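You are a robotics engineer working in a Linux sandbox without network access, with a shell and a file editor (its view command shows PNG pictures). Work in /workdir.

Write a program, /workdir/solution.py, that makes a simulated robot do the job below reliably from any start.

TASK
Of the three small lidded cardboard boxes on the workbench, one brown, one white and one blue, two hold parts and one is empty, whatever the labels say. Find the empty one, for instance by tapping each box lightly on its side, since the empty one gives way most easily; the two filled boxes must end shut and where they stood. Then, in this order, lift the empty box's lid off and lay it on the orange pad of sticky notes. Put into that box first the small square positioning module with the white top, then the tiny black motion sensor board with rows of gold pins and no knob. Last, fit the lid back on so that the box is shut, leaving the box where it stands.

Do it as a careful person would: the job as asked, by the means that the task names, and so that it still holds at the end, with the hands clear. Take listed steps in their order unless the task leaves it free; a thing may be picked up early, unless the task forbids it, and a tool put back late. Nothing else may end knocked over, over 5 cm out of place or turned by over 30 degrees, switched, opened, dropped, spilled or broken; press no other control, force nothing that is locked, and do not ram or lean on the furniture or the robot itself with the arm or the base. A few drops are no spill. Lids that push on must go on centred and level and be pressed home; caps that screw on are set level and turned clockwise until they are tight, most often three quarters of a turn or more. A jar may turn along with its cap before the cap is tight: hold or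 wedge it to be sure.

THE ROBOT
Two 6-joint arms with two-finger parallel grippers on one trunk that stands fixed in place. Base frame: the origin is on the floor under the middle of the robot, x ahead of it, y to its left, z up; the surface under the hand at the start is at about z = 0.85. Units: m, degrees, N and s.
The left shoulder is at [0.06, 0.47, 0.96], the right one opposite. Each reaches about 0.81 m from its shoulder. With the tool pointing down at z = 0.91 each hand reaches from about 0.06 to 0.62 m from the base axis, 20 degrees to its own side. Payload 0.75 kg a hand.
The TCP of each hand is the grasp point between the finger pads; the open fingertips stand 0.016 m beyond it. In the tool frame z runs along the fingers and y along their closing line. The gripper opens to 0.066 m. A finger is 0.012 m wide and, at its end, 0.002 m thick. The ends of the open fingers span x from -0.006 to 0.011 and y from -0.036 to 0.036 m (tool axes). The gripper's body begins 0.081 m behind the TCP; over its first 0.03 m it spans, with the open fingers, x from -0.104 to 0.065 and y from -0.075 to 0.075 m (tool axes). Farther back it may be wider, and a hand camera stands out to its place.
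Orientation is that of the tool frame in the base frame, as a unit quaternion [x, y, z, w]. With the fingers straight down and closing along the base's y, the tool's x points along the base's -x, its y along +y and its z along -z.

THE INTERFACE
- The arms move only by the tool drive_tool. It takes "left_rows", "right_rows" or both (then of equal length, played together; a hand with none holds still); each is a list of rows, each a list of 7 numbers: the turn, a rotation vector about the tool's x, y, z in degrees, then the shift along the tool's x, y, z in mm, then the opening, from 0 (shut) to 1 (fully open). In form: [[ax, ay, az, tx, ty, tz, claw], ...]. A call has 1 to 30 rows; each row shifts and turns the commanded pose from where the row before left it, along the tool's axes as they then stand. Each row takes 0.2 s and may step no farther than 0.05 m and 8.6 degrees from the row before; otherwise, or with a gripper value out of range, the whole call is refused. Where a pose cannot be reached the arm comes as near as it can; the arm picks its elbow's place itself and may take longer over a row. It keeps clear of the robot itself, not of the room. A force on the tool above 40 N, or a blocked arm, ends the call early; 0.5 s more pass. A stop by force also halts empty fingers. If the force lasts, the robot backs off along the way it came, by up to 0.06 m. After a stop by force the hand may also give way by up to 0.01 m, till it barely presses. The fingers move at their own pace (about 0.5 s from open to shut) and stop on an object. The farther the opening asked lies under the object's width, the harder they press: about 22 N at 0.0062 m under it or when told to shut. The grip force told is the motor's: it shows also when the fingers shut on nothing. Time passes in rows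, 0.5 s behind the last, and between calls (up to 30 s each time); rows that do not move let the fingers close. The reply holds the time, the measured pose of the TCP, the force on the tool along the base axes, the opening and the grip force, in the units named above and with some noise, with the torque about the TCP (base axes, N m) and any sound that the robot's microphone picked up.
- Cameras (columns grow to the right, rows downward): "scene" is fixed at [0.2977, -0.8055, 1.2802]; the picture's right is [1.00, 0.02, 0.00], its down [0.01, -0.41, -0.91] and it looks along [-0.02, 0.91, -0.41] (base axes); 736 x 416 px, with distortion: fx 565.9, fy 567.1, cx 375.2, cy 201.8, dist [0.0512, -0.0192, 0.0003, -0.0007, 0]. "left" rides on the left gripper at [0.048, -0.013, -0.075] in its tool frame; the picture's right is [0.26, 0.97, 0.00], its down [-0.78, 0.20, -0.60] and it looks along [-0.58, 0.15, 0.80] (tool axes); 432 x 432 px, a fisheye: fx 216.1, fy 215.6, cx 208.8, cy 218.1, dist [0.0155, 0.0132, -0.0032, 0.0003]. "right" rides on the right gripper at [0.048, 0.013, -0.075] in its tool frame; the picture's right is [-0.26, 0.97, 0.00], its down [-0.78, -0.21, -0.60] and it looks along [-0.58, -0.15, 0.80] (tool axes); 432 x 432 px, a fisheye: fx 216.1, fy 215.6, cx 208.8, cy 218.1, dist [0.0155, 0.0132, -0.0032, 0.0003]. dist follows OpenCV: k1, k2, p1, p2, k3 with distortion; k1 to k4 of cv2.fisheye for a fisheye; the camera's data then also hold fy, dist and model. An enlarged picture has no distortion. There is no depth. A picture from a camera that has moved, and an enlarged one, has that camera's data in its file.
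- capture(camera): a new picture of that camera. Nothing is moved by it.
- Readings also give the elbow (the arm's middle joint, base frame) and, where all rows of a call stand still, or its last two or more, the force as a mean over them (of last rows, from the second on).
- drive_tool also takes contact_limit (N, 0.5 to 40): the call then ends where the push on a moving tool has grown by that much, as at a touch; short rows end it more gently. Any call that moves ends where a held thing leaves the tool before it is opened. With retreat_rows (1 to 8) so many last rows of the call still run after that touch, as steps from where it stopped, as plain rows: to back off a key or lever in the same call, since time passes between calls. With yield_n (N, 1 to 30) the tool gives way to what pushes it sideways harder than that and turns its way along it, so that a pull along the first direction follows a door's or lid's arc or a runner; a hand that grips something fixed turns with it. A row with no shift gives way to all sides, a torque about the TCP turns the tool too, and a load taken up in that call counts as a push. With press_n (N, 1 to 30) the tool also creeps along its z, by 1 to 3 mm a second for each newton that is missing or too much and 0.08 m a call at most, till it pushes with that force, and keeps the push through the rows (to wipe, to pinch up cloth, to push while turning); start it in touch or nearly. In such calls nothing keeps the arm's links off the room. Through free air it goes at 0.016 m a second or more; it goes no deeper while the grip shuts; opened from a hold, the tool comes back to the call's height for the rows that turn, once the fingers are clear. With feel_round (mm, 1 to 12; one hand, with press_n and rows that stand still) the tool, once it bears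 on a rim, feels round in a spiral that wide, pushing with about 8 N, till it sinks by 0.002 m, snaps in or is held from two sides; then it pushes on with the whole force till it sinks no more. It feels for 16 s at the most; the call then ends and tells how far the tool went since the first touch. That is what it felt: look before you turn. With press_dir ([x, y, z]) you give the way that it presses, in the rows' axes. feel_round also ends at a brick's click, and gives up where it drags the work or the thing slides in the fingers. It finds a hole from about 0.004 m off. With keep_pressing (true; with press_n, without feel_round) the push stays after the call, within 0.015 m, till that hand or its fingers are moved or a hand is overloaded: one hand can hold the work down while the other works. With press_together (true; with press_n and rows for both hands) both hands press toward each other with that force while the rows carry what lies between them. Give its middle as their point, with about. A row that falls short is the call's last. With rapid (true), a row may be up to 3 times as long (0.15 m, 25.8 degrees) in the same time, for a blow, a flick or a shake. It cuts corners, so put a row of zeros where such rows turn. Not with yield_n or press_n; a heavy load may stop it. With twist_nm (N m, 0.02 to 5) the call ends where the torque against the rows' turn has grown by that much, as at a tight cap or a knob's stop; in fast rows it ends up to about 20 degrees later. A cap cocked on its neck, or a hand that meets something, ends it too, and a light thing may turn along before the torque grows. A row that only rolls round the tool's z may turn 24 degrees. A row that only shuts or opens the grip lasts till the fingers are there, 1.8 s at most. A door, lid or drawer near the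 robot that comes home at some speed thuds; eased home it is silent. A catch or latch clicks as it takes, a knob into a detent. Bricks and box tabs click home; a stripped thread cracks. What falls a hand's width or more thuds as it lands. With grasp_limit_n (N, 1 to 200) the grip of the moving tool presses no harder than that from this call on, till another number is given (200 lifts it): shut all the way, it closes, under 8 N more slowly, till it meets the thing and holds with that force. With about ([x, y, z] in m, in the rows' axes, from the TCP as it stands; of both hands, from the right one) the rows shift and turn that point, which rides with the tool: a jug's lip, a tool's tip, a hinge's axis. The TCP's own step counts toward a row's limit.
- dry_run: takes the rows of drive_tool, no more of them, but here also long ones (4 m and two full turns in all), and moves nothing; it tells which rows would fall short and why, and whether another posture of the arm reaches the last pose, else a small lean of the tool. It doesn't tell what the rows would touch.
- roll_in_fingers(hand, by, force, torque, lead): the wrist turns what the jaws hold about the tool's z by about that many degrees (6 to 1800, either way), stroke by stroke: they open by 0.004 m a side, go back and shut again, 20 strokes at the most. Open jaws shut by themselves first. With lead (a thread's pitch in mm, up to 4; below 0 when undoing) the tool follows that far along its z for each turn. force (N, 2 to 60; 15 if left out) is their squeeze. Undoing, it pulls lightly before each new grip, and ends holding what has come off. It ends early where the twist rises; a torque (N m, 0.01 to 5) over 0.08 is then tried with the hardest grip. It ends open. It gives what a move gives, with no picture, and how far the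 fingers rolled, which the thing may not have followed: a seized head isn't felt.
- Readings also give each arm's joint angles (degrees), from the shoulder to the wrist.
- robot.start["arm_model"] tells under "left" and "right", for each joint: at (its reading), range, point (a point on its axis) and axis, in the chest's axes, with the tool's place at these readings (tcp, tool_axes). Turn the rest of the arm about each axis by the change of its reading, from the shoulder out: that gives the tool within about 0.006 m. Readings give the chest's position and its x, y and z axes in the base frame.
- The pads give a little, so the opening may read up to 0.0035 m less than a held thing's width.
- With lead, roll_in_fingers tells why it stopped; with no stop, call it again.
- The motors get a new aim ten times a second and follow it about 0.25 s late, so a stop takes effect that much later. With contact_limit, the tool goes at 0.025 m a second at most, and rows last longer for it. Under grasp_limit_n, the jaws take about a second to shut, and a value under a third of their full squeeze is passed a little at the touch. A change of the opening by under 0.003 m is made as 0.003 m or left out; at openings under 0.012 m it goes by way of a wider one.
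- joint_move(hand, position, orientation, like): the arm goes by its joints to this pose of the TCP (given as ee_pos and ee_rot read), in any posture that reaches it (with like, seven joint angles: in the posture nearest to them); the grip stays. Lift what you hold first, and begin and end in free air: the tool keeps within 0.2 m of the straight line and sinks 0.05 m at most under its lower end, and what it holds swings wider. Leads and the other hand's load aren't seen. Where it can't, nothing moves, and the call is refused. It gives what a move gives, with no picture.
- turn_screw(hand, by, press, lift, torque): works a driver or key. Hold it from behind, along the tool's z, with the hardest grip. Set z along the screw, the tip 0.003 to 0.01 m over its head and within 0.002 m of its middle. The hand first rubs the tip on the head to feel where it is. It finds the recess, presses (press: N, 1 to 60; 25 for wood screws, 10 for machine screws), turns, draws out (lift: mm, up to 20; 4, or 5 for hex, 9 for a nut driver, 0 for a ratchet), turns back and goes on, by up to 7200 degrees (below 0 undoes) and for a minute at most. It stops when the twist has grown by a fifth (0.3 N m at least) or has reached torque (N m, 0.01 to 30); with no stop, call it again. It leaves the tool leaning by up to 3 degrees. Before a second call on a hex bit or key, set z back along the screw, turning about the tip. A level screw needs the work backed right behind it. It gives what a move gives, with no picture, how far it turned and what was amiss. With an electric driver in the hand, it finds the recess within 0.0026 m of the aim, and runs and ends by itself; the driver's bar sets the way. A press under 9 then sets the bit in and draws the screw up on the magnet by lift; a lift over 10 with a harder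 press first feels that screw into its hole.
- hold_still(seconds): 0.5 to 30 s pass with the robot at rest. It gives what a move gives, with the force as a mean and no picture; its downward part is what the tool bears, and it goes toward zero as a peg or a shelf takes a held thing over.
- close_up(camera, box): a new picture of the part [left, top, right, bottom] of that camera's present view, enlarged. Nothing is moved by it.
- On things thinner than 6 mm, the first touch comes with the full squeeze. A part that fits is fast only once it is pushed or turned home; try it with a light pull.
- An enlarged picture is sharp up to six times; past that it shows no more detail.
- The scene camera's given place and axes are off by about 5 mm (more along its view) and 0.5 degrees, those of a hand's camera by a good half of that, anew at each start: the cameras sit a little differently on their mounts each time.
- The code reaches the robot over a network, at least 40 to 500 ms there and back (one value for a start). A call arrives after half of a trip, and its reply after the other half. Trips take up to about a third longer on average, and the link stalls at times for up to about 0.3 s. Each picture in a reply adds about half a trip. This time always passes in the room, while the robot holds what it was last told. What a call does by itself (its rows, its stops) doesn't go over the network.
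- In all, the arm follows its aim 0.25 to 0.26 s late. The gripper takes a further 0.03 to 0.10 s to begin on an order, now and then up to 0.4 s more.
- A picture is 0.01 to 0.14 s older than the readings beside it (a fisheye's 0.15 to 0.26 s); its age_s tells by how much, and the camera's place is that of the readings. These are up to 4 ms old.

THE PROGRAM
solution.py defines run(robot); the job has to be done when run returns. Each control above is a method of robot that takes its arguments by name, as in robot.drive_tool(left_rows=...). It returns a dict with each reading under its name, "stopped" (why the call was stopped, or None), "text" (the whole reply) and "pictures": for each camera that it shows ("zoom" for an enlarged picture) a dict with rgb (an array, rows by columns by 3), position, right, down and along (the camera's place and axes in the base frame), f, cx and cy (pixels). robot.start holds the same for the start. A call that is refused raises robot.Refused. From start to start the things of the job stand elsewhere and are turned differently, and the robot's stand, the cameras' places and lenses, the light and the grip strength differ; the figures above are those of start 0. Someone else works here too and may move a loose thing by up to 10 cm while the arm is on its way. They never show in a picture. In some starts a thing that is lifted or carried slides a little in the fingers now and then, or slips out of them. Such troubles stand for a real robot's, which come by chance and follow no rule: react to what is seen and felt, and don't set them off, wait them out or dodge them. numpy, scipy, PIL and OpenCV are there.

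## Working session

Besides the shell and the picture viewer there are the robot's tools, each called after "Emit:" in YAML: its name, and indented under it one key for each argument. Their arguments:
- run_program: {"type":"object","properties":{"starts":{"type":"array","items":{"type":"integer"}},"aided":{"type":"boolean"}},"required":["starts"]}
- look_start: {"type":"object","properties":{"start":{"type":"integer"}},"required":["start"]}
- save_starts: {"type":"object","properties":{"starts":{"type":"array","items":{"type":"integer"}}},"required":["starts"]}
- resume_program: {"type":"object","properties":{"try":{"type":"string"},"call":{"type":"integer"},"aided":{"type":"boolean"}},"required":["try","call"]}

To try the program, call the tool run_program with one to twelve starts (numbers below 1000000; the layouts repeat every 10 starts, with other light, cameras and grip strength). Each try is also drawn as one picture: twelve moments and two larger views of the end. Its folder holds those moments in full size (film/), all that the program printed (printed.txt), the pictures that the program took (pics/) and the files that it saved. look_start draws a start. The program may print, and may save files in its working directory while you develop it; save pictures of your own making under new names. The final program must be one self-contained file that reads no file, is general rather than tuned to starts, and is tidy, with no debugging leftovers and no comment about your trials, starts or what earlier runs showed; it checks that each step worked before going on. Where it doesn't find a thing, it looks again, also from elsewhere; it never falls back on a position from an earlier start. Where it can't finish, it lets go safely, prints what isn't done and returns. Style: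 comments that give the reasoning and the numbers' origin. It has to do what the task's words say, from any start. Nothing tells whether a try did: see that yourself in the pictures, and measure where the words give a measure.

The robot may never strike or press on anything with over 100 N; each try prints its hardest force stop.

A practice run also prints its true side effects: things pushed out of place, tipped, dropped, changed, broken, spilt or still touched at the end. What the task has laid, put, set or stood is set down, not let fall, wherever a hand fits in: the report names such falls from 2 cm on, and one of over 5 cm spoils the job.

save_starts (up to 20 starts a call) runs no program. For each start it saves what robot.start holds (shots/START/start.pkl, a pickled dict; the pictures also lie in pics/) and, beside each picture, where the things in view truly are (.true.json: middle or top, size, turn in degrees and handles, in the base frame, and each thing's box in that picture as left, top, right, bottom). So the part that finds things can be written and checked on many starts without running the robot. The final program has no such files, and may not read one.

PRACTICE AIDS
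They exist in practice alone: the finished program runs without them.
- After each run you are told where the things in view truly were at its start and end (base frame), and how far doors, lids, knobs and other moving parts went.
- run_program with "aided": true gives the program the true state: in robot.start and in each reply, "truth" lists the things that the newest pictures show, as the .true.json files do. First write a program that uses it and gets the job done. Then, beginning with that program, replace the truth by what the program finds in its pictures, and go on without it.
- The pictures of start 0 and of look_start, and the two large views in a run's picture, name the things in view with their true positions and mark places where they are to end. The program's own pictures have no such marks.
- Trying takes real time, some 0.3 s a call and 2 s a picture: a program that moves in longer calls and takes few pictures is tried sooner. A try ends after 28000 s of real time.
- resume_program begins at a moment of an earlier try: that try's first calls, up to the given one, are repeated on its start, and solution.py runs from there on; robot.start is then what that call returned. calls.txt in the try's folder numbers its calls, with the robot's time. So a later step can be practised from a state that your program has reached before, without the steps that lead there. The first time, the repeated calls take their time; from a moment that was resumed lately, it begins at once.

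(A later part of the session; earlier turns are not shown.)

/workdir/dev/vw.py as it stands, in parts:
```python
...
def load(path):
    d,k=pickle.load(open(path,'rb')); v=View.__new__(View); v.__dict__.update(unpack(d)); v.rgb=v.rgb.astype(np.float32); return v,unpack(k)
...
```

```bash
cd /workdir/dev; cat head.txt p0_dev.py p3_arm.py
```

```text
"""Packs a positioning module and a motion sensor board into the empty one of three lidded boxes.

The boxes weigh a few grams, and the arms' force readings hold newtons of friction, so a tap tells nothing.
Instead a lid is lifted and the box is looked into: a filled box is shut again, the empty one's lid goes on
the pad. Then the two parts go in, one at each end, and the lid is fitted back on.

Everything is found with the hand cameras, by fitting its known outline to enlarged pictures. The arms'
readings are some degrees off, so each thing is measured anew just before it is touched, and the lids and
the pad, which lie level at known heights, keep each arm's frame true. Every step ends with a look at its
result. After a slip, a miss or a thing that was moved, the step begins again with a search.
"""
import os, pickle, time as _time
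import numpy as np
np.set_printoptions(precision=1, suppress=True, linewidth=200)
_LOG = []
def _fmt(a):
    if type(a).__name__ == 'Pose': return f'<{a.p*1000} yaw {np.degrees(a.yaw):.1f} tilt {np.degrees(a.R[:2,2])}>'
    if isinstance(a, (float, np.floating)): return f'{a:.2f}'
    return str(a)
def log(*a):
    if 'runs' not in os.getcwd():
        if os.environ.get('LOG'): print(*map(_fmt, a))
        return
    if not _LOG: _LOG.append(open('log.txt', 'w'))
    print(*map(_fmt, a), file=_LOG[0], flush=True)
_KEPT = [0]
def keep(name, v, **k):
    if 'runs' not in os.getcwd(): return
    _KEPT[0] += 1
    d = dict(v.__dict__); d['rgb'] = v.rgb.astype(np.uint8)
    pack = lambda x: ('Pose', x.p, x.R) if type(x).__name__ == 'Pose' else x
    os.makedirs('views', exist_ok=True)
    pickle.dump(({a: pack(b) for a, b in d.items()}, {a: pack(b) for a, b in k.items()}), open(f'views/{_KEPT[0]:03d}_{name.replace(" ", "_")}.pk', 'wb'))
    log('  view', _KEPT[0], name)
# ---------------------------------------------------------------- the arms

FULL_OPENING = 66 * MM
PINCH = np.array([2.8, 0, 16]) * MM     # midway between the ends of the fingertips, in the tool frame
WRIST = np.array([0, 0, -0.2])          # where the wrist's axes meet, from the arm's model
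REACH = 0.58                            # of the wrist from the shoulder; at 0.606 the elbow is straight,
                                        # and near that its friction reads as a force that stops the arm
MOUNT = Pose(np.array([48.2, 12.8, -74.8]) * MM,        # the right camera; the left one is its mirror image
             np.array([[-0.2560, 0.9667, 0.0], [-0.7759, -0.2056, -0.5964], [-0.5766, -0.1525, 0.8027]]).T)


def finger(width, side, length):
    """Corners of a finger from the pinch: four at its 10 by 2 mm end, four `length` behind them."""
    end = np.array([[5, -0.1, 0], [-4.9, -0.1, 0], [-4.9, 2, 0], [5, 2, 0]]) * MM + [0, width / 2, 0]
    taper = np.array([[0.203, 0.096, -1], [-0.351, 0.096, -1], [-0.351, 0.426, -1], [0.203, 0.426, -1]])
    return np.r_[end, end + taper * length] * [1, side, 1]


def fingers(width):
    """Points along the edges of both fingers, up to over a box's height."""
    return np.concatenate([finger(width, side, length * MM) for side in (-1, 1) for length in range(5, 31, 5)])


class Arm:
    """One arm with its camera. All its poses are those of the pinch, in a frame that is kept level
    and at the right height by what the camera sees, since the readings are degrees off."""

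    JOINTS = [0, 1, 3, 4, 5, 6]         # the readings' third joint does not exist on this arm
    NOTABLE = np.array([0.02, 0.03, 0.03, 0.15, 0.15, 0.2]) * DEG       # turns that move the tool about 0.3 mm

    def __init__(self, robot, side):
        self.robot, self.side, self.sign = robot, side, 1 if side == "left" else -1
        model, chest = robot.start["arm_model"][side], np.array(robot.start["chest position"])
        self.model_angles = np.radians(model["at"])[self.JOINTS]
        self.model_points = np.array(model["point"])[self.JOINTS] + chest
        self.model_axes = unit(np.array(model["axis"])[self.JOINTS])
        self.model_tcp = np.array(model["tcp"]) + chest
        self.shoulder = self.model_points[1]
        mirror = np.diag([1, -self.sign, 1])
        self.mount = Pose(mirror @ MOUNT.p, Rotation.from_matrix(mirror @ MOUNT.R * [-self.sign, 1, 1]).as_matrix())
        self.camera = Pose(-PINCH) @ self.mount
        self.lens = robot.start["pictures"][side]
        self.level, self.roll, self.rise = np.eye(3), 0.0, 0.0
        self.learnt = np.zeros((2, 6))
        self.opening, self.load, self.ready = 1.0, None, False
        self.take(robot.start)
        self.aim, self.home = None, hand([0.28, 0.45 * self.sign, 1.07], np.pi)

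    def take(self, reply):
        self.reply = reply
        self.read = Pose(reply[self.side + "_ee_pos"], Rotation.from_quat(reply[self.side + "_ee_rot"]).as_matrix())
        self.joints = np.radians(reply[self.side + "_joint angles"])[self.JOINTS]
        self.width = reply[self.side + "_grip_width"]

    def plane(self, point):
        """Axes that turn with the first joint, as do the errors of the joints after it."""
        return turn(UP * np.arctan2(*(point - self.shoulder)[1::-1]))

    def corrected(self, read):
        plane = self.plane(read.p)
        return Pose(read.p + UP * self.rise, plane @ self.level @ plane.T @ read.R).spun(self.roll) @ Pose(PINCH)

    def as_read(self, pose):
        tool = (pose @ Pose(-PINCH)).spun(-self.roll)
        plane = self.plane(tool.p)
        return Pose(tool.p - UP * self.rise, plane @ self.level.T @ plane.T @ tool.R)

    @property
    def pose(self):
        return self.corrected(self.read)

    # -- reach

    def stretch(self, read):
        return np.linalg.norm(read(WRIST) - self.shoulder)

    def angles(self, read):
        """The tool's swing from upright (in the axes of its heading), that heading and the last
        joint's roll. The heading counts on from 'away from the shoulder', which the roll cannot pass."""
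        axis = np.cross(read.R[:, 2], UP)
        swing = axis / np.sinc(np.arcsin(min(1.0, np.linalg.norm(axis))) / np.pi)
        away = np.arctan2(*(read(WRIST) - self.shoulder)[1::-1])
        roll = (Pose(R=turn(-swing) @ read.R).yaw - away) % (2 * np.pi) - np.pi
        heading = away + np.pi + roll
        return swing @ turn(UP * heading), heading, roll

    def reaches(self, *poses, spare=0.0):
        return all(0.2 + spare < self.stretch(read) < REACH - spare and abs(self.angles(read)[2]) < 160 * DEG
                   for read in map(self.as_read, poses))

    def leaning(self, pose, spare=0.0):
        """The pose, tipped toward the shoulder as far as needed to be in reach."""
        axis = unit(np.cross(UP, self.shoulder - pose.p))
        for angle in np.arange(0, 41, 2) * DEG:
            tipped = pose.moved(np.r_[0, 0, 0, axis * angle])
            if self.stretch(self.as_read(tipped)) < REACH - spare:
                break
        return tipped

    # -- moving

    def jacobian(self, joints):
        chain, points, axes = Pose(), [], []
        for point, axis, angle in zip(self.model_points, self.model_axes, joints - self.model_angles):
            points.append(chain(point))
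            axes.append(chain.R @ axis)
            chain = chain @ Pose(point, turn(axis * angle)) @ Pose(-point)
        return np.c_[np.cross(axes, chain(self.model_tcp) - points), axes].T

    def lag(self, read):
        """How far each joint trails its command: by its sag under the arm's weight, and by its friction
        in the way it turns. Both grow as the arm stretches out; what is typical is refined on the way."""
        out = apart(read(WRIST), self.shoulder) - 0.45
        return self.learnt + DEG * np.array([[0, -1.27 - 3.1 * out, -0.3, 0, 0, 0],
                                             [0.16, 1.05 + 1.3 * out, 0.36, 0.22, 0.07, 0.17]])

    def between(self, first, last, step):
        """Readings on the straight way, each at most `step` and 7 degrees on from the one before."""
        (swing, heading, _), (last_swing, last_heading, _) = self.angles(first), self.angles(last)
        angle = np.linalg.norm(last_swing - swing) + abs(last_heading - heading)
        count = int(max(1, np.ceil(np.linalg.norm(last.p - first.p) / step), np.ceil(angle / (7 * DEG))))
        ends = (first.p, last.p), (swing, last_swing), (heading, last_heading)
        stages = (np.linspace(a, b, count + 1)[1:] for a, b in ends)
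        return [Pose(p, turn(UP * h) @ turn(s) @ hand(p, 0).R) for p, s, h in zip(*stages)]

    def send(self, aims, **options):
        """Drives through commanded poses, a row for each. Returns why it was stopped, if it was."""
        for k in range(0, len(aims), 30):
            rows = []
            for aim in aims[k:k + 30]:
                step = self.aim.inverse() @ aim
                rows.append(np.r_[turn_vector(step.R) / DEG, step.p / MM, self.opening].tolist())
                self.aim = aim
            self.take(self.robot.drive_tool(**{self.side + "_rows": rows}, **options))
            log("  force", np.linalg.norm(self.reply[self.side + "_ft_force"]), self.stretch(self.read) / MM)
            if self.reply["stopped"]:
                self.aim = self.read
                raise Trouble(f"the {self.side} arm was stopped: {self.reply['stopped']}")

    def wait(self):
        """Waits till arm and fingers are at rest. Both may go on for millimetres after a call, and a
        picture is a quarter of a second older than the readings."""
        for _ in range(8):
            read, width = self.read, self.width
            self.send([self.aim])
            if np.linalg.norm(self.read.p - read.p) < 0.4 * MM and abs(self.width - width) < 0.6 * MM:
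                break
            log("  waiting", (self.read.p - read.p) / MM, (self.width - width) / MM)

    def command(self, aim):
        """Goes to a pose in free air. Unlike the rows, this names the commanded pose outright, so that
        it is known exactly from then on; after a stop it is known only to about a centimetre."""
        self.take(self.robot.joint_move(hand=self.side, position=aim.p.tolist(),
                                        orientation=Rotation.from_matrix(aim.R).as_quat().tolist(),
                                        like=self.reply[self.side + "_joint angles"]))
        self.aim = aim

    def move(self, *targets, step=25 * MM, touching=False):
        """Moves through the targets on straight lines.

        A joint's lag is up to a centimetre at the tool. So each joint's command leads by its lag,
        and is eased back to the middle of its friction at the end, lest the joint creep on."""
        way, farthest = [self.read], max(REACH, self.stretch(self.read))
        for target in targets:
            way += self.between(way[-1], self.as_read(target), step)
            farthest = max(farthest, self.stretch(way[-1]))
        way[1:-1] = [self.as_read(self.leaning(self.corrected(read), REACH - farthest - 2 * MM)) for read in way[1:-1]]
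        joints, run, aims = self.joints, np.zeros(6), [self.aim]
        for here, there in zip(way, way[1:]):
            change = np.linalg.solve(self.jacobian(joints), here.to(there))
            joints = joints + change
            run = np.where(run * change > 0, run, 0) + change       # since the joint last turned back
            turning = np.sign(run) * (abs(run) > self.NOTABLE)
            sag, friction = self.lag(there)
            for goal in (here, there) if here is way[0] else (there,):
                aims += self.between(aims[-1], goal.moved(self.jacobian(joints) @ (sag + turning * friction)), 0.045)
        pushed = aims[-1]
        self.send(aims[1:] + [pushed] * 5 + self.between(pushed, way[-1].moved(self.jacobian(joints) @ sag), 0.045))
        self.wait()
        log("  miss", self.read.to(way[-1])[:3] / MM, int(touching))
        if not touching:
            trailing = np.linalg.solve(self.jacobian(self.joints), self.read.to(pushed))
            surprise = np.clip(trailing - sag - turning * friction, -0.5 * DEG, 0.5 * DEG)
            self.learnt = np.clip(self.learnt + surprise * [0.3 * abs(turning), 0.2 * turning], -0.5 * DEG, 0.5 * DEG)
        return self.read.to(way[-1])

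    def settle(self, target, tolerance=1.2 * MM, early=0.0):
        """Moves to the target and corrects what is left, as long as that is over the tolerance. In the
        end it is content to have come to rest `early`, so much above it."""
        for tries_left in range(5)[::-1]:
            miss = self.move(target, step=10 * MM)
            off = max(np.hypot(*miss[:2]), miss[2], -miss[2] - early * (tries_left < 3))
            if off < tolerance and np.linalg.norm(miss[3:]) < 1.5 * DEG:
                return
            if off > tolerance + (3 + 1.5 * tries_left) * MM:       # more than friction: something is in the way
                raise Trouble(f"the {self.side} hand stays {off / MM:.0f} mm off its aim")

    def grip(self, width, force=200):
        self.opening = min(1.0, width / FULL_OPENING)
        self.send([self.aim] * 3, grasp_limit_n=force)
        self.wait()

    # -- seeing

    def view(self, picture):
        view = View(picture, self.pose @ self.camera)
        view.read = self.read
        for side in (-1, 1):
            view.hide(self.pose(finger(self.width, side, 0.05)))
        if self.load is not None:
            view.hide(self.pose(self.load))
        return view

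    def wide_view(self):
        return self.view(self.robot.capture(camera=self.side)["pictures"][self.side])

    def close_view(self, points, margin):
        """An enlarged picture that holds the points with a margin. The enlargement covers the
        asked box after undistortion, so that box is solved for."""
        q = (self.pose @ self.camera).inverse()(points)
        depth = np.maximum(q[:, 2:], 0.02)
        wanted = np.r_[((q[:, :2] - margin) / depth).min(0), ((q[:, :2] + margin) / depth).max(0)]
        lens = View(self.lens, Pose())
        matrix = np.r_[np.c_[np.diag(lens.f), lens.c], [[0, 0, 1]]]

        def window(box):
            border = np.stack(np.meshgrid(np.linspace(box[0], box[2], 3), np.linspace(box[1], box[3], 3)), -1)
            rays = cv2.fisheye.undistortPoints(border.reshape(-1, 1, 2), matrix, lens.dist)[:, 0]
            return np.r_[rays.min(0), rays.max(0)]

        middle = lens.project(np.r_[(wanted[:2] + wanted[2:]) / 2, 1])
        box = least_squares(lambda b: window(b) - wanted, np.r_[middle - 10, middle + 10]).x
        limit = np.array(lens.hidden.shape[::-1])
        low = np.clip(np.rint(box[:2]), 0, limit - 8)
        box = [int(b) for b in np.r_[low, np.clip(np.rint(box[2:]), low + 8, limit)]]
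        return self.view(self.robot.close_up(camera=self.side, box=box)["pictures"]["zoom"])

    def calibrate_camera(self):
        """Finds where the camera sits on the hand, to millimetres unknown, from how it sees the
        ends of the open fingers against the bright bench. Returns whether it did."""
        views, edges, rays = [], [], []
        shifts = np.stack(np.meshgrid(*[np.arange(-150, 151, 3)] * 2), -1).reshape(-1, 1, 2)
        for side in (-1, 1):
            view = self.close_view(self.pose(finger(self.width, side, 12 * MM)), 9 * MM)
            view.pose, view.hidden[:] = self.camera, 0
            outline = finger(self.width, side, 15 * MM)[[[7, 3], [0, 1], [1, 5]]]
            # First the shift in the picture that makes the outline dark inside and bright outside.
            uv = view.project(np.linspace(outline[:, 0], outline[:, 1], 22, axis=1)[:, 1:-1])
            outward = unit(np.gradient(uv, axis=1))[..., ::-1] * [-side, side]
            grey = np.log(cv2.GaussianBlur(view.rgb.mean(2), (0, 0), 2) + 20)
            outside, inside = (view.sample(shifts + (uv + k * outward).reshape(-1, 2), grey) for k in (6, -6))
            shift = shifts[np.minimum(outside - inside, 0.7).mean(1).argmax(), 0]
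            tip = outline[1].mean(0)
            ray = view.pose.R @ unit(np.r_[(view.project(tip) + shift - view.c) / view.f, 1])
            views.append(view)
            edges.extend(outline[:, None])
            rays.append((np.eye(3) - np.outer(ray, ray), tip))
        # The camera is where the lines of sight to the two tips meet; the edges then refine that.
        eye = np.linalg.solve(sum(across for across, _ in rays), sum(across @ tip for across, tip in rays))
        doubt = 5 * MM, 0.1 * DEG, 0.1 * DEG
        seen, quality = fit_outline(views, lambda *_: edges, Pose(self.camera.p - eye), doubt, 1.5 * MM)
        if quality < 0.7 or np.linalg.norm(seen.p) > 15 * MM:
            return False
        self.camera = seen.inverse() @ self.camera
        return True

    def set_level(self, top, height):
        """Corrects the frame by a face that is known to be level and at this height, as it was just
        fitted. Returns the face's pose in the corrected frame."""
        seen = self.pose.inverse() @ top
        self.level = turn(np.cross(top.R[:, 2], UP) @ self.plane(self.read.p)) @ self.level
        top = self.pose @ seen
        self.rise += height - top.p[2]
        return flat(top.p, top.yaw, height)

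    def set_roll(self, top, top_before, hand_before):
        """Corrects the hand's roll by a level face that was just seen from two places: with a false
        roll, it seems to have moved across the line between them. Returns the face's pose."""
        seen = self.pose.inverse() @ top
        lever = ((top_before.p - hand_before.p) - (top.p - self.pose.p)) * [1, 1, 0]
        self.roll += np.cross(lever, top_before.p - top.p)[2] / (lever @ lever)
        return self.set_level(self.pose @ seen, top.p[2])
```

```bash
cd /workdir/dev; cat p1_geometry.py p2_vision.py
```

```text
from itertools import product

import cv2
import numpy as np
from scipy.ndimage import gaussian_filter1d, map_coordinates
from scipy.optimize import least_squares
from scipy.spatial.transform import Rotation

MM = 0.001
DEG = np.pi / 180
UP = np.array([0.0, 0.0, 1.0])

# The things of the job: length, width and height. A thing's pose is that of the middle of its top.
BENCH = 0.85
BOX = np.array([70, 44, 21.5]) * MM
LID = np.array([74, 48, 8]) * MM
LABEL = np.array([54, 30, 0]) * MM
PAD = np.array([76, 76, 10]) * MM
MODULE = np.array([22, 22, 6]) * MM
MODULE_TOP = np.array([17.6, 17.6, 0]) * MM
MODULE_SHIELD = np.array([17.2, 14.7, 0]) * MM
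SENSOR = np.array([23.5, 18, 13]) * MM
SENSOR_BOARD = np.array([22, 18, 1.2]) * MM
CARD = 1.5 * MM                     # thickness of the boxes' walls and floors
SHUT_TOP = BENCH + BOX[2] + CARD    # top of a lid that is fully on

CARRY = SHUT_TOP + 22 * MM          # of the fingertips: a load clears the boxes, and has not far to fall
LOOK = 28 * MM                      # how far over a grasp the hand takes its last look
HOVER = 14 * MM                     # and where it lines up, with the fingertips still over the thing
RELEASE = 4.5 * MM                  # how much the fingers open inside the box; 3 mm is the least they do


class Trouble(Exception):
    """A step did not work out; the message says what was seen or felt."""


# ---------------------------------------------------------------- geometry

def turn(vector):
    return Rotation.from_rotvec(vector).as_matrix()


def turn_vector(matrix):
    return Rotation.from_matrix(matrix).as_rotvec()


def unit(v):
    return v / np.linalg.norm(v, axis=-1, keepdims=True)


def apart(a, b):
    """Level distance between two points."""
    return np.hypot(a[0] - b[0], a[1] - b[1])


class Pose:
    """A place p and axes R. Calling it maps points from these axes to the outer ones."""

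    def __init__(self, p=(0, 0, 0), R=np.eye(3)):
        self.p, self.R = np.array(p, float), np.array(R, float)

    def __call__(self, points):
        return np.asarray(points) @ self.R.T + self.p

    def __matmul__(self, other):
        return Pose(self(other.p), self.R @ other.R)

    def inverse(self):
        return Pose(-self.R.T @ self.p, self.R.T)

    def moved(self, twist):
        """Shifted by twist[:3] and turned on the spot by the rotation vector twist[3:]."""
        return Pose(self.p + twist[:3], turn(twist[3:]) @ self.R)

    def to(self, other):
        """The twist that moves this pose to the other."""
        return np.r_[other.p - self.p, turn_vector(other.R @ self.R.T)]

    def raised(self, height):
        return Pose(self.p + UP * height, self.R)

    def level_with(self, z):
        return self.raised(z - self.p[2])

    def spun(self, angle):
        return Pose(self.p, self.R @ turn(UP * angle))

    def spun_toward(self, other, period=np.pi):
        """Of the poses that look alike on a symmetric thing, the one turned most like the other."""
        return self.spun(np.round((self.inverse() @ other).yaw / period) * period)

    @property
    def yaw(self):
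        return np.arctan2(self.R[1, 0], self.R[0, 0])

    @property
    def tilt(self):
        return np.arccos(min(1.0, abs(self.R[2, 2])))


def flat(point, yaw, z=None):
    return Pose((point[0], point[1], point[2] if z is None else z), turn(UP * yaw))


def hand(point, heading, lean=0.0):
    """Fingers down at a point, the tool's x (the camera's side) toward the heading, and the
    wrist leaning that way about the closing line."""
    return Pose(point, turn(UP * heading) @ turn([0, lean, 0]) @ np.diag([1, -1, -1]))


def corners(size, z=0.0):
    return np.array([[1, 1, 0], [-1, 1, 0], [-1, -1, 0], [1, -1, 0]]) * size / 2 + UP * z


def block(size):
    return np.r_[corners(size), corners(size, -size[2])]


def footprint(pose, size):
    """Points all over the bench under a thing."""
    grid = np.stack(np.meshgrid(*[np.linspace(-0.5, 0.5, 7)] * 2, 0), -1).reshape(-1, 3)
    return flat(pose.p, pose.yaw, BENCH)(grid * size)


def sides(size, z=0.0):
    return np.stack([corners(size, z), np.roll(corners(size, z), -1, 0)], 1)


# ---------------------------------------------------------------- measuring in pictures

class View:
    """A picture with the pose of its camera."""

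    def __init__(self, picture, pose):
        self.rgb = picture["rgb"].astype(np.float32)
        self.pose = pose
        self.f = np.array([picture["f"], picture.get("fy", picture["f"])])
        self.c = np.array([picture["cx"], picture["cy"]])
        self.dist = np.array(picture["dist"]) if picture.get("model") == "fisheye" else None
        self.hidden = np.zeros(self.rgb.shape[:2], np.uint8)
        if self.dist is not None:       # a fisheye's picture is black from about 1.1 rad off its axis
            self.hidden = cv2.circle(self.hidden + 1, self.c.astype(int).tolist(), int(1.1 * self.f[0]), 0, -1)

    def project(self, points):
        q = (np.asarray(points) - self.pose.p) @ self.pose.R
        if self.dist is None:
            return q[..., :2] / np.maximum(q[..., 2:], MM) * self.f + self.c
        r = np.hypot(q[..., :1], q[..., 1:2]) + 1e-12
        angle = np.arctan2(r, q[..., 2:])
        return q[..., :2] / r * angle * np.polyval(np.r_[self.dist[::-1], 1], angle ** 2) * self.f + self.c

    def pixel_size(self, point):
        """What a pixel covers across the line of sight. A flat picture is stretched toward its edges."""
        sight = point - self.pose.p
        stretch = max(0.2, unit(sight) @ self.pose.R[:, 2]) ** -1.5 if self.dist is None else 1
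        return np.linalg.norm(sight) / self.f[0] / stretch

    def sample(self, uv, image=None):
        image = self.rgb if image is None else image
        grid = uv.reshape(-1, uv.shape[-2], 2).astype(np.float32)
        values = cv2.remap(image, grid, None, cv2.INTER_LINEAR, borderMode=cv2.BORDER_REPLICATE)
        return values.reshape(uv.shape[:-1] + image.shape[2:])

    def hide(self, points):
        """Marks the outline of a convex body, a finger or what it holds, as not to be looked at."""
        hull = cv2.convexHull(np.clip(self.project(points), -9999, 9999).astype(np.int32))
        cv2.fillConvexPoly(self.hidden, hull, 1)
        cv2.polylines(self.hidden, [hull], True, 1, 7)

    def shows(self, uv):
        inside = (uv > 2).all(-1) & (uv < np.array(self.hidden.shape[::-1]) - 3).all(-1)
        index = np.where(inside[..., None], uv, 0).round().astype(int)
        return inside & (self.hidden[index[..., 1], index[..., 0]] == 0)


class Plan:
    """A view redrawn as seen squarely from above the x-y plane of a pose, columns along its x."""

    def __init__(self, view, pose, half, pitch):
        across, down = (np.arange(-n, n + 1) * pitch for n in np.round(np.ones(2) * half / pitch))
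        self.local = np.stack(np.meshgrid(across, down), -1)
        self.points = pose.p + self.local @ pose.R[:, :2].T
        uv = view.project(self.points)
        blur = max(0.1, 0.4 * pitch / view.pixel_size(pose.p))    # so that no detail falls between samples
        self.rgb, self.shown = view.sample(uv, cv2.GaussianBlur(view.rgb, (0, 0), blur)), view.shows(uv)


def onto_height(eye, point, height):
    """Where the line of sight through a point is at a given height."""
    return eye + (point - eye) * (height - eye[2]) / (point[2] - eye[2])


def peaks(score, spacing, count):
    """The highest places of a map, at least `spacing` pixels apart, as (value, (row, column))."""
    score = np.array(score, np.float32)
    for _ in range(count):
        _, value, _, (column, row) = cv2.minMaxLoc(score)
        yield value, (row, column)
        cv2.circle(score, (column, row), int(spacing), 0, -1)


def find_rectangles(view, centre, radius, size, pitch, slope=(0, 0, 0), count=1):
    """The best places for a rectangle within a radius of a point and at its height, as (score from
    0 to 1, pose). The slope is a rotation vector in the rectangle's axes.

    A side scores by how steadily the colour steps across it, however faint the step, since brown
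    card and orange paper differ little from the wood. All four sides have to score, which the
    wood's grain, running one way only, does not."""
    length, width = size[:2] / pitch
    found = []
    for yaw in np.arange(0, 360 if any(slope) else 90 if length == width else 180, 5) * DEG:
        plane = flat(centre, yaw) @ Pose(R=turn(slope))
        plan = Plan(view, plane, radius + size[:2] / 2 + 3 * pitch, pitch)
        rgb, shown = cv2.GaussianBlur(plan.rgb, (0, 0), 0.8), cv2.erode(plan.shown.astype(np.float32), np.ones((5, 5)))
        score = np.linalg.norm(plan.local, axis=2) < radius
        for axis, across, along in ((1, length, width), (0, width, length)):
            step = np.gradient(rgb, axis=axis)
            # Steps well over the picture's grain, some 3 grey levels, all count alike.
            step *= (shown / (np.linalg.norm(step, axis=2) + 3))[..., None]
            line = np.roll((int(0.45 * along) * 2 + 1, 1), axis).tolist()
            side = np.linalg.norm(cv2.blur(step, line), axis=2) / np.maximum(cv2.blur(shown, line), 0.5)
            score = score * np.roll(side, round(across / 2), axis) * np.roll(side, -round(across / 2), axis)
        found += [(value ** 0.25, Pose(onto_height(view.pose.p, plan.points[index], centre[2]), plane.R))
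                  for value, index in peaks(score, width, count)]
    best = []
    for score, pose in sorted(found, key=lambda entry: -entry[0]):
        if all(apart(pose.p, other.p) > size[1] for _, other in best):
            best.append((score, pose))
    return best[:count]


def trace_edges(view, edges, reach, pixel):
    """Looks for parallel edges within reach of where they are expected, all shifted alike so that
    none is taken for its neighbour. Returns points on them, for each the normal of the plane through
    the camera in which it was found, and the strength of the step there (0 where none was found)."""
    count, along = 24, edges[:, 1:] - edges[:, :1]
    points = edges[:, :1] + along * np.linspace(0.07, 0.93, count)[:, None]
    across = unit(np.cross(along, points - view.pose.p))
    shown = view.shows(view.project(points))

    # The colour's slope across the edges, in steps of half a pixel.
    half = max(3, int(np.ceil(2 * reach / pixel)))
    steps = np.arange(-half - 8, half + 9) * pixel / 2
    line = points[:, :, None] + across[:, :, None] * steps[:, None]
    profile = sum(view.sample(view.project(line + k * pixel * unit(along)[:, None])) for k in (-1.2, 0, 1.2)) / 3
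    slope = 2 * gaussian_filter1d(profile, 1.8, axis=2, order=1)
    slope *= (view.shows(view.project(line)) & shown[..., None])[..., None]

    # The straight line along which the colour steps most, with a slight liking for the nearer.
    ends = np.arange(-half, half + 1, 1 + half // 12)
    first, last = (grid.ravel() for grid in np.meshgrid(ends, ends))
    index = np.rint(np.linspace(first, last, count, axis=1)).astype(int) + half + 8
    step = slope[:, np.arange(count), index].sum(2) / np.maximum(shown.sum(1), 6)[:, None, None]
    best = (np.sqrt(np.linalg.norm(step, axis=2)).sum(0) * (1 - 0.08 * (first ** 2 + last ** 2) / half ** 2)).argmax()

    # At each point, the peak of that same step, from a parabola through three samples.
    nearby = slope[:, np.arange(count)[:, None], index[best][:, None] + np.arange(-4, 5)]
    response = np.einsum("epsc,ec->eps", nearby, unit(step[:, best] + 1e-6))
    peak = response[..., 1:-1].argmax(2) + 1
    a, b, c = (np.take_along_axis(response, peak[..., None] + k, 2)[..., 0] for k in (-1, 0, 1))
    offset = steps[index[best]] + (peak - 4 + np.clip((a - c) / (2 * (a - 2 * b + c) - 1e-6), -1, 1)) * pixel / 2
    normal = unit(np.cross(along, points + across * offset[..., None] - view.pose.p))
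    return points[shown], normal[shown], np.where((b > 1.5) & (b >= a) & (b >= c), b, 0)[shown]


def fit_outline(views, outline, pose, doubt=(10 * MM, 6 * DEG, 6 * DEG), reach=3 * MM):
    """Fits a body's edges to views from one place, starting from a pose that is right to about `reach`.

    outline(eye, pixel size, last stage) gives the edges that show, in groups of parallel ones; doubt
    tells how far the pose may be off in place, tilt and spin. Returns the pose and its quality: the
    share of the edges that was found within a pixel of it, less a little for what they are off."""
    start, doubt, eye = pose, np.repeat(doubt, (3, 2, 1)), views[0].pose.p
    pixel = np.mean([view.pixel_size(pose.p) for view in views])
    for reach in (reach, reach, 0.4 * reach, 0, 0):
        groups = outline(pose.inverse()(eye), pixel, not reach)
        groups = groups if reach else [[edge] for group in groups for edge in group]
        traced = [trace_edges(view, pose(np.array(group)), reach, pixel) for view in views for group in groups]
        points, normal, strength = (np.concatenate(part) for part in zip(*traced))
        if (strength > 0).sum() < 20:
            return pose, 0.0
        points, normal = pose.inverse()(points), normal / pixel
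        for spread in (8, 4, 2, 1, 0.7, 0.5, 0.5):      # in pixels; points far beyond it hardly count
            error = ((pose(points) - eye) * normal).sum(1)
            slopes = np.c_[normal, np.cross(pose(points) - pose.p, normal)].T
            weighted = slopes * np.minimum(strength / 8, 1) / (1 + (error / spread) ** 2)
            pose = pose.moved(-np.linalg.solve(weighted @ slopes.T + np.diag(doubt ** -2),
                                               weighted @ error + start.to(pose) / doubt ** 2))
    return pose, float(((abs(error) < 1) * (strength > 0) * (1 - 0.3 * error ** 2)).mean())


OUTWARD = np.array([[0, 1, 0], [-1, 0, 0], [0, -1, 0], [1, 0, 0]])     # of the four sides()


def block_outline(size, inner=None, merged=False):
    """The edges of a block's top, and of a rectangle on it. The foot of a side face, blurred by its
    shadow, serves only to tell the top edge from it; under three pixels apart the two count as one.
    Where the sides are `merged` with the top, being as bright, only their feet show."""
    def outline(eye, pixel, last):
        groups = []
        for k, (top, foot) in enumerate(zip(sides(size), sides(size, -size[2]))):
            height = size[2] * OUTWARD[k] @ unit(eye - top.mean(0)) / pixel
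            if height > 0 and merged:
                group = [foot]
            elif 0 < height < 3:
                group = [(top + foot) / 2]
            else:
                group = [top] if height <= 0 or last else [top, foot]
            groups.append(group + ([] if inner is None else [sides(inner)[k]]))
        return groups
    return outline
```

```bash
cd /workdir/dev; python3 -c "
import pickle
s=pickle.load(open('../shots/0/start.pkl','rb'))
print(s['arm_model']['left']['range']); print(s['arm_model']['right']['range'])"; cat ../runs/072_start255/printed.txt; cat e_ajar.py; echo ------; cat e_order.py; echo -----; cat ed.py chk.py pad.py; ls ../runs | tail -60 | tr '\n' ' '; df -h /workdir | tail -1
```

```text
[[-175.0, 175.0], [-104.0, 70.0], [0.0, 0.0], [2.0, 178.0], [-175.0, 175.0], [-105.0, 126.0], [-175.0, 175.0]]
[[-175.0, 175.0], [-104.0, 70.0], [0.0, 0.0], [2.0, 178.0], [-175.0, 175.0], [-105.0, 126.0], [-175.0, 175.0]]
Trouble: the right arm was stopped: stopped in row 11 (right hand): the held thing left the tool; the commanded pose is now the measured one.
Trouble: the right arm was stopped: stopped in row 5 (right hand): the held thing left the tool; the commanded pose is now the measured one.
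The white box is empty.
Trouble: the white lid does not sit right on the white box.
Trouble: the white lid does not sit right on the white box.
Trouble: the blue lid does not sit right on the blue box.
Done: both parts are in the white box, and all three boxes are shut.

RNG = np.random.default_rng(int(os.getcwd().split('start')[-1]) + 1000 * int(os.getcwd().split('/')[-1][:3]))
def run(robot):
    job = Job(robot)
    try:
        job.attempt(job.survey)
        for box in job.boxes[1:]:
            lid = box.lid
            saved = lid.pose, lid.seen_from, box.pose
            def upset(box):
                job.take(lid, box)
                job.bring(box)
                a = RNG.uniform(0, 2 * np.pi); r = RNG.uniform(1.5, 9) * MM
                pose = job.aim(box).raised(7 * MM).moved(np.r_[r * np.cos(a), r * np.sin(a), 0, 0, 0, RNG.uniform(-8, 8) * DEG])
                job.set_down(pose)
            job.attempt(upset, box)
            lid.pose, lid.seen_from, box.pose = saved
            lid.rest, lid.lost = SHUT_TOP, False
        for box in job.boxes[1:]:
            job.attempt(job.keep_shut, box)
        print("Done")
    except (Trouble, robot.Refused) as trouble:
        print("Giving up", trouble)
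    job.recover()
------

_init = Job.__init__
def init(job, robot):
    _init(job, robot); job.boxes = job.boxes[::-1]
Job.__init__ = init
-----
class F:
    def __init__(s,n): s.n='/workdir/dev/'+n; s.t=open(s.n).read()
    def __enter__(s): return s
    def __exit__(s,*e):
        if e[0] is None: open(s.n,'w').write(s.t)
    def rep(s,a,b):
        assert s.t.count(a)==1,(s.t.count(a),a); s.t=s.t.replace(a,b)
    def cut(s,a,b,new):
        assert s.t.count(a)==1,(s.t.count(a),a); i=s.t.index(a); j=s.t.index(b,i+len(a)) if b else len(s.t); s.t=s.t[:i]+new+s.t[j:]
# chk.py RUN : per try the last look into the open box, the three lids' last looks, and the end frame
import sys,glob,cv2,numpy as np; from mont import mont
num=lambda f:int(f.split('/')[-1].split('_')[0]); S=230; ims=[]
def sq(i,t):
    s=S/max(i.shape[:2]); i=cv2.resize(i,None,fx=s,fy=s,interpolation=cv2.INTER_AREA); cv2.putText(i,t,(3,14),0,.5,(0,0,255),1); return i
runs=sorted(glob.glob(f'/workdir/runs/{sys.argv[1]}_*'))[int(sys.argv[2]):int(sys.argv[3])]
for r in runs:
    z=sorted(glob.glob(r+'/pics/*_zoom.png'),key=num)
    for k in (-6,-3,-2,-1): ims.append(sq(cv2.imread(z[k]),f'{r[-3:]} {num(z[k])}'))
    fs=sorted(glob.glob(r+'/film/*.png'))
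    for f in (fs[5],fs[-1]): ims.append(sq(cv2.imread(f)[120:400,170:470],f.split('_')[-1][:-4]))
mont(ims,6,sys.argv[4])
# pad.py RUN : a frame from the middle of each try, where the lid should lie on the pad
import sys,glob,cv2; from mont import mont
ims=[]
for r in sorted(glob.glob(f'/workdir/runs/{sys.argv[1]}_*')):
    fs=sorted(glob.glob(r+'/film/*.png')); t=lambda f:int(f.split('_')[-1][:-5])
    f=min(fs,key=lambda f:abs(t(f)-.55*t(fs[-1])))
    i=cv2.imread(f)[140:380,170:490].copy(); cv2.putText(i,f'{r[-3:]} {t(f)}s',(3,14),0,.5,(0,0,255),1); ims.append(i)
mont(ims,5,'m1.png')
058_start224 058_start225 058_start226 058_start227 058_start228 058_start229 058_start230 058_start231 059_start223 059_start230 060_start223 061_start223 062_start223 063_start223 064_start200 064_start201 064_start203 064_start204 064_start207 064_start208 065_start232 065_start233 065_start234 065_start235 065_start236 065_start237 065_start238 065_start239 065_start240 065_start241 066_start234 067_start234 068_start234 069_start234 070_start200 070_start202 070_start205 070_start206 070_start207 070_start209 071_start242 071_start243 071_start244 071_start245 071_start246 071_start247 071_start248 071_start249 071_start250 071_start251 072_start252 072_start253 072_start254 072_start255 072_start256 072_start257 072_start258 072_start259 072_start260 072_start261 /dev/vda        252G   16G   66G  20% /
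```

```bash
cd /workdir/dev; python3 chk.py 072 0 5 m1.png; python3 chk.py 072 5 10 m2.png; ls -la m1.png m2.png
```

```text
-rw-r--r-- 1 agent agent 2204164 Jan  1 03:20 m1.png
-rw-r--r-- 1 agent agent 2160793 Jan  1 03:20 m2.png
```

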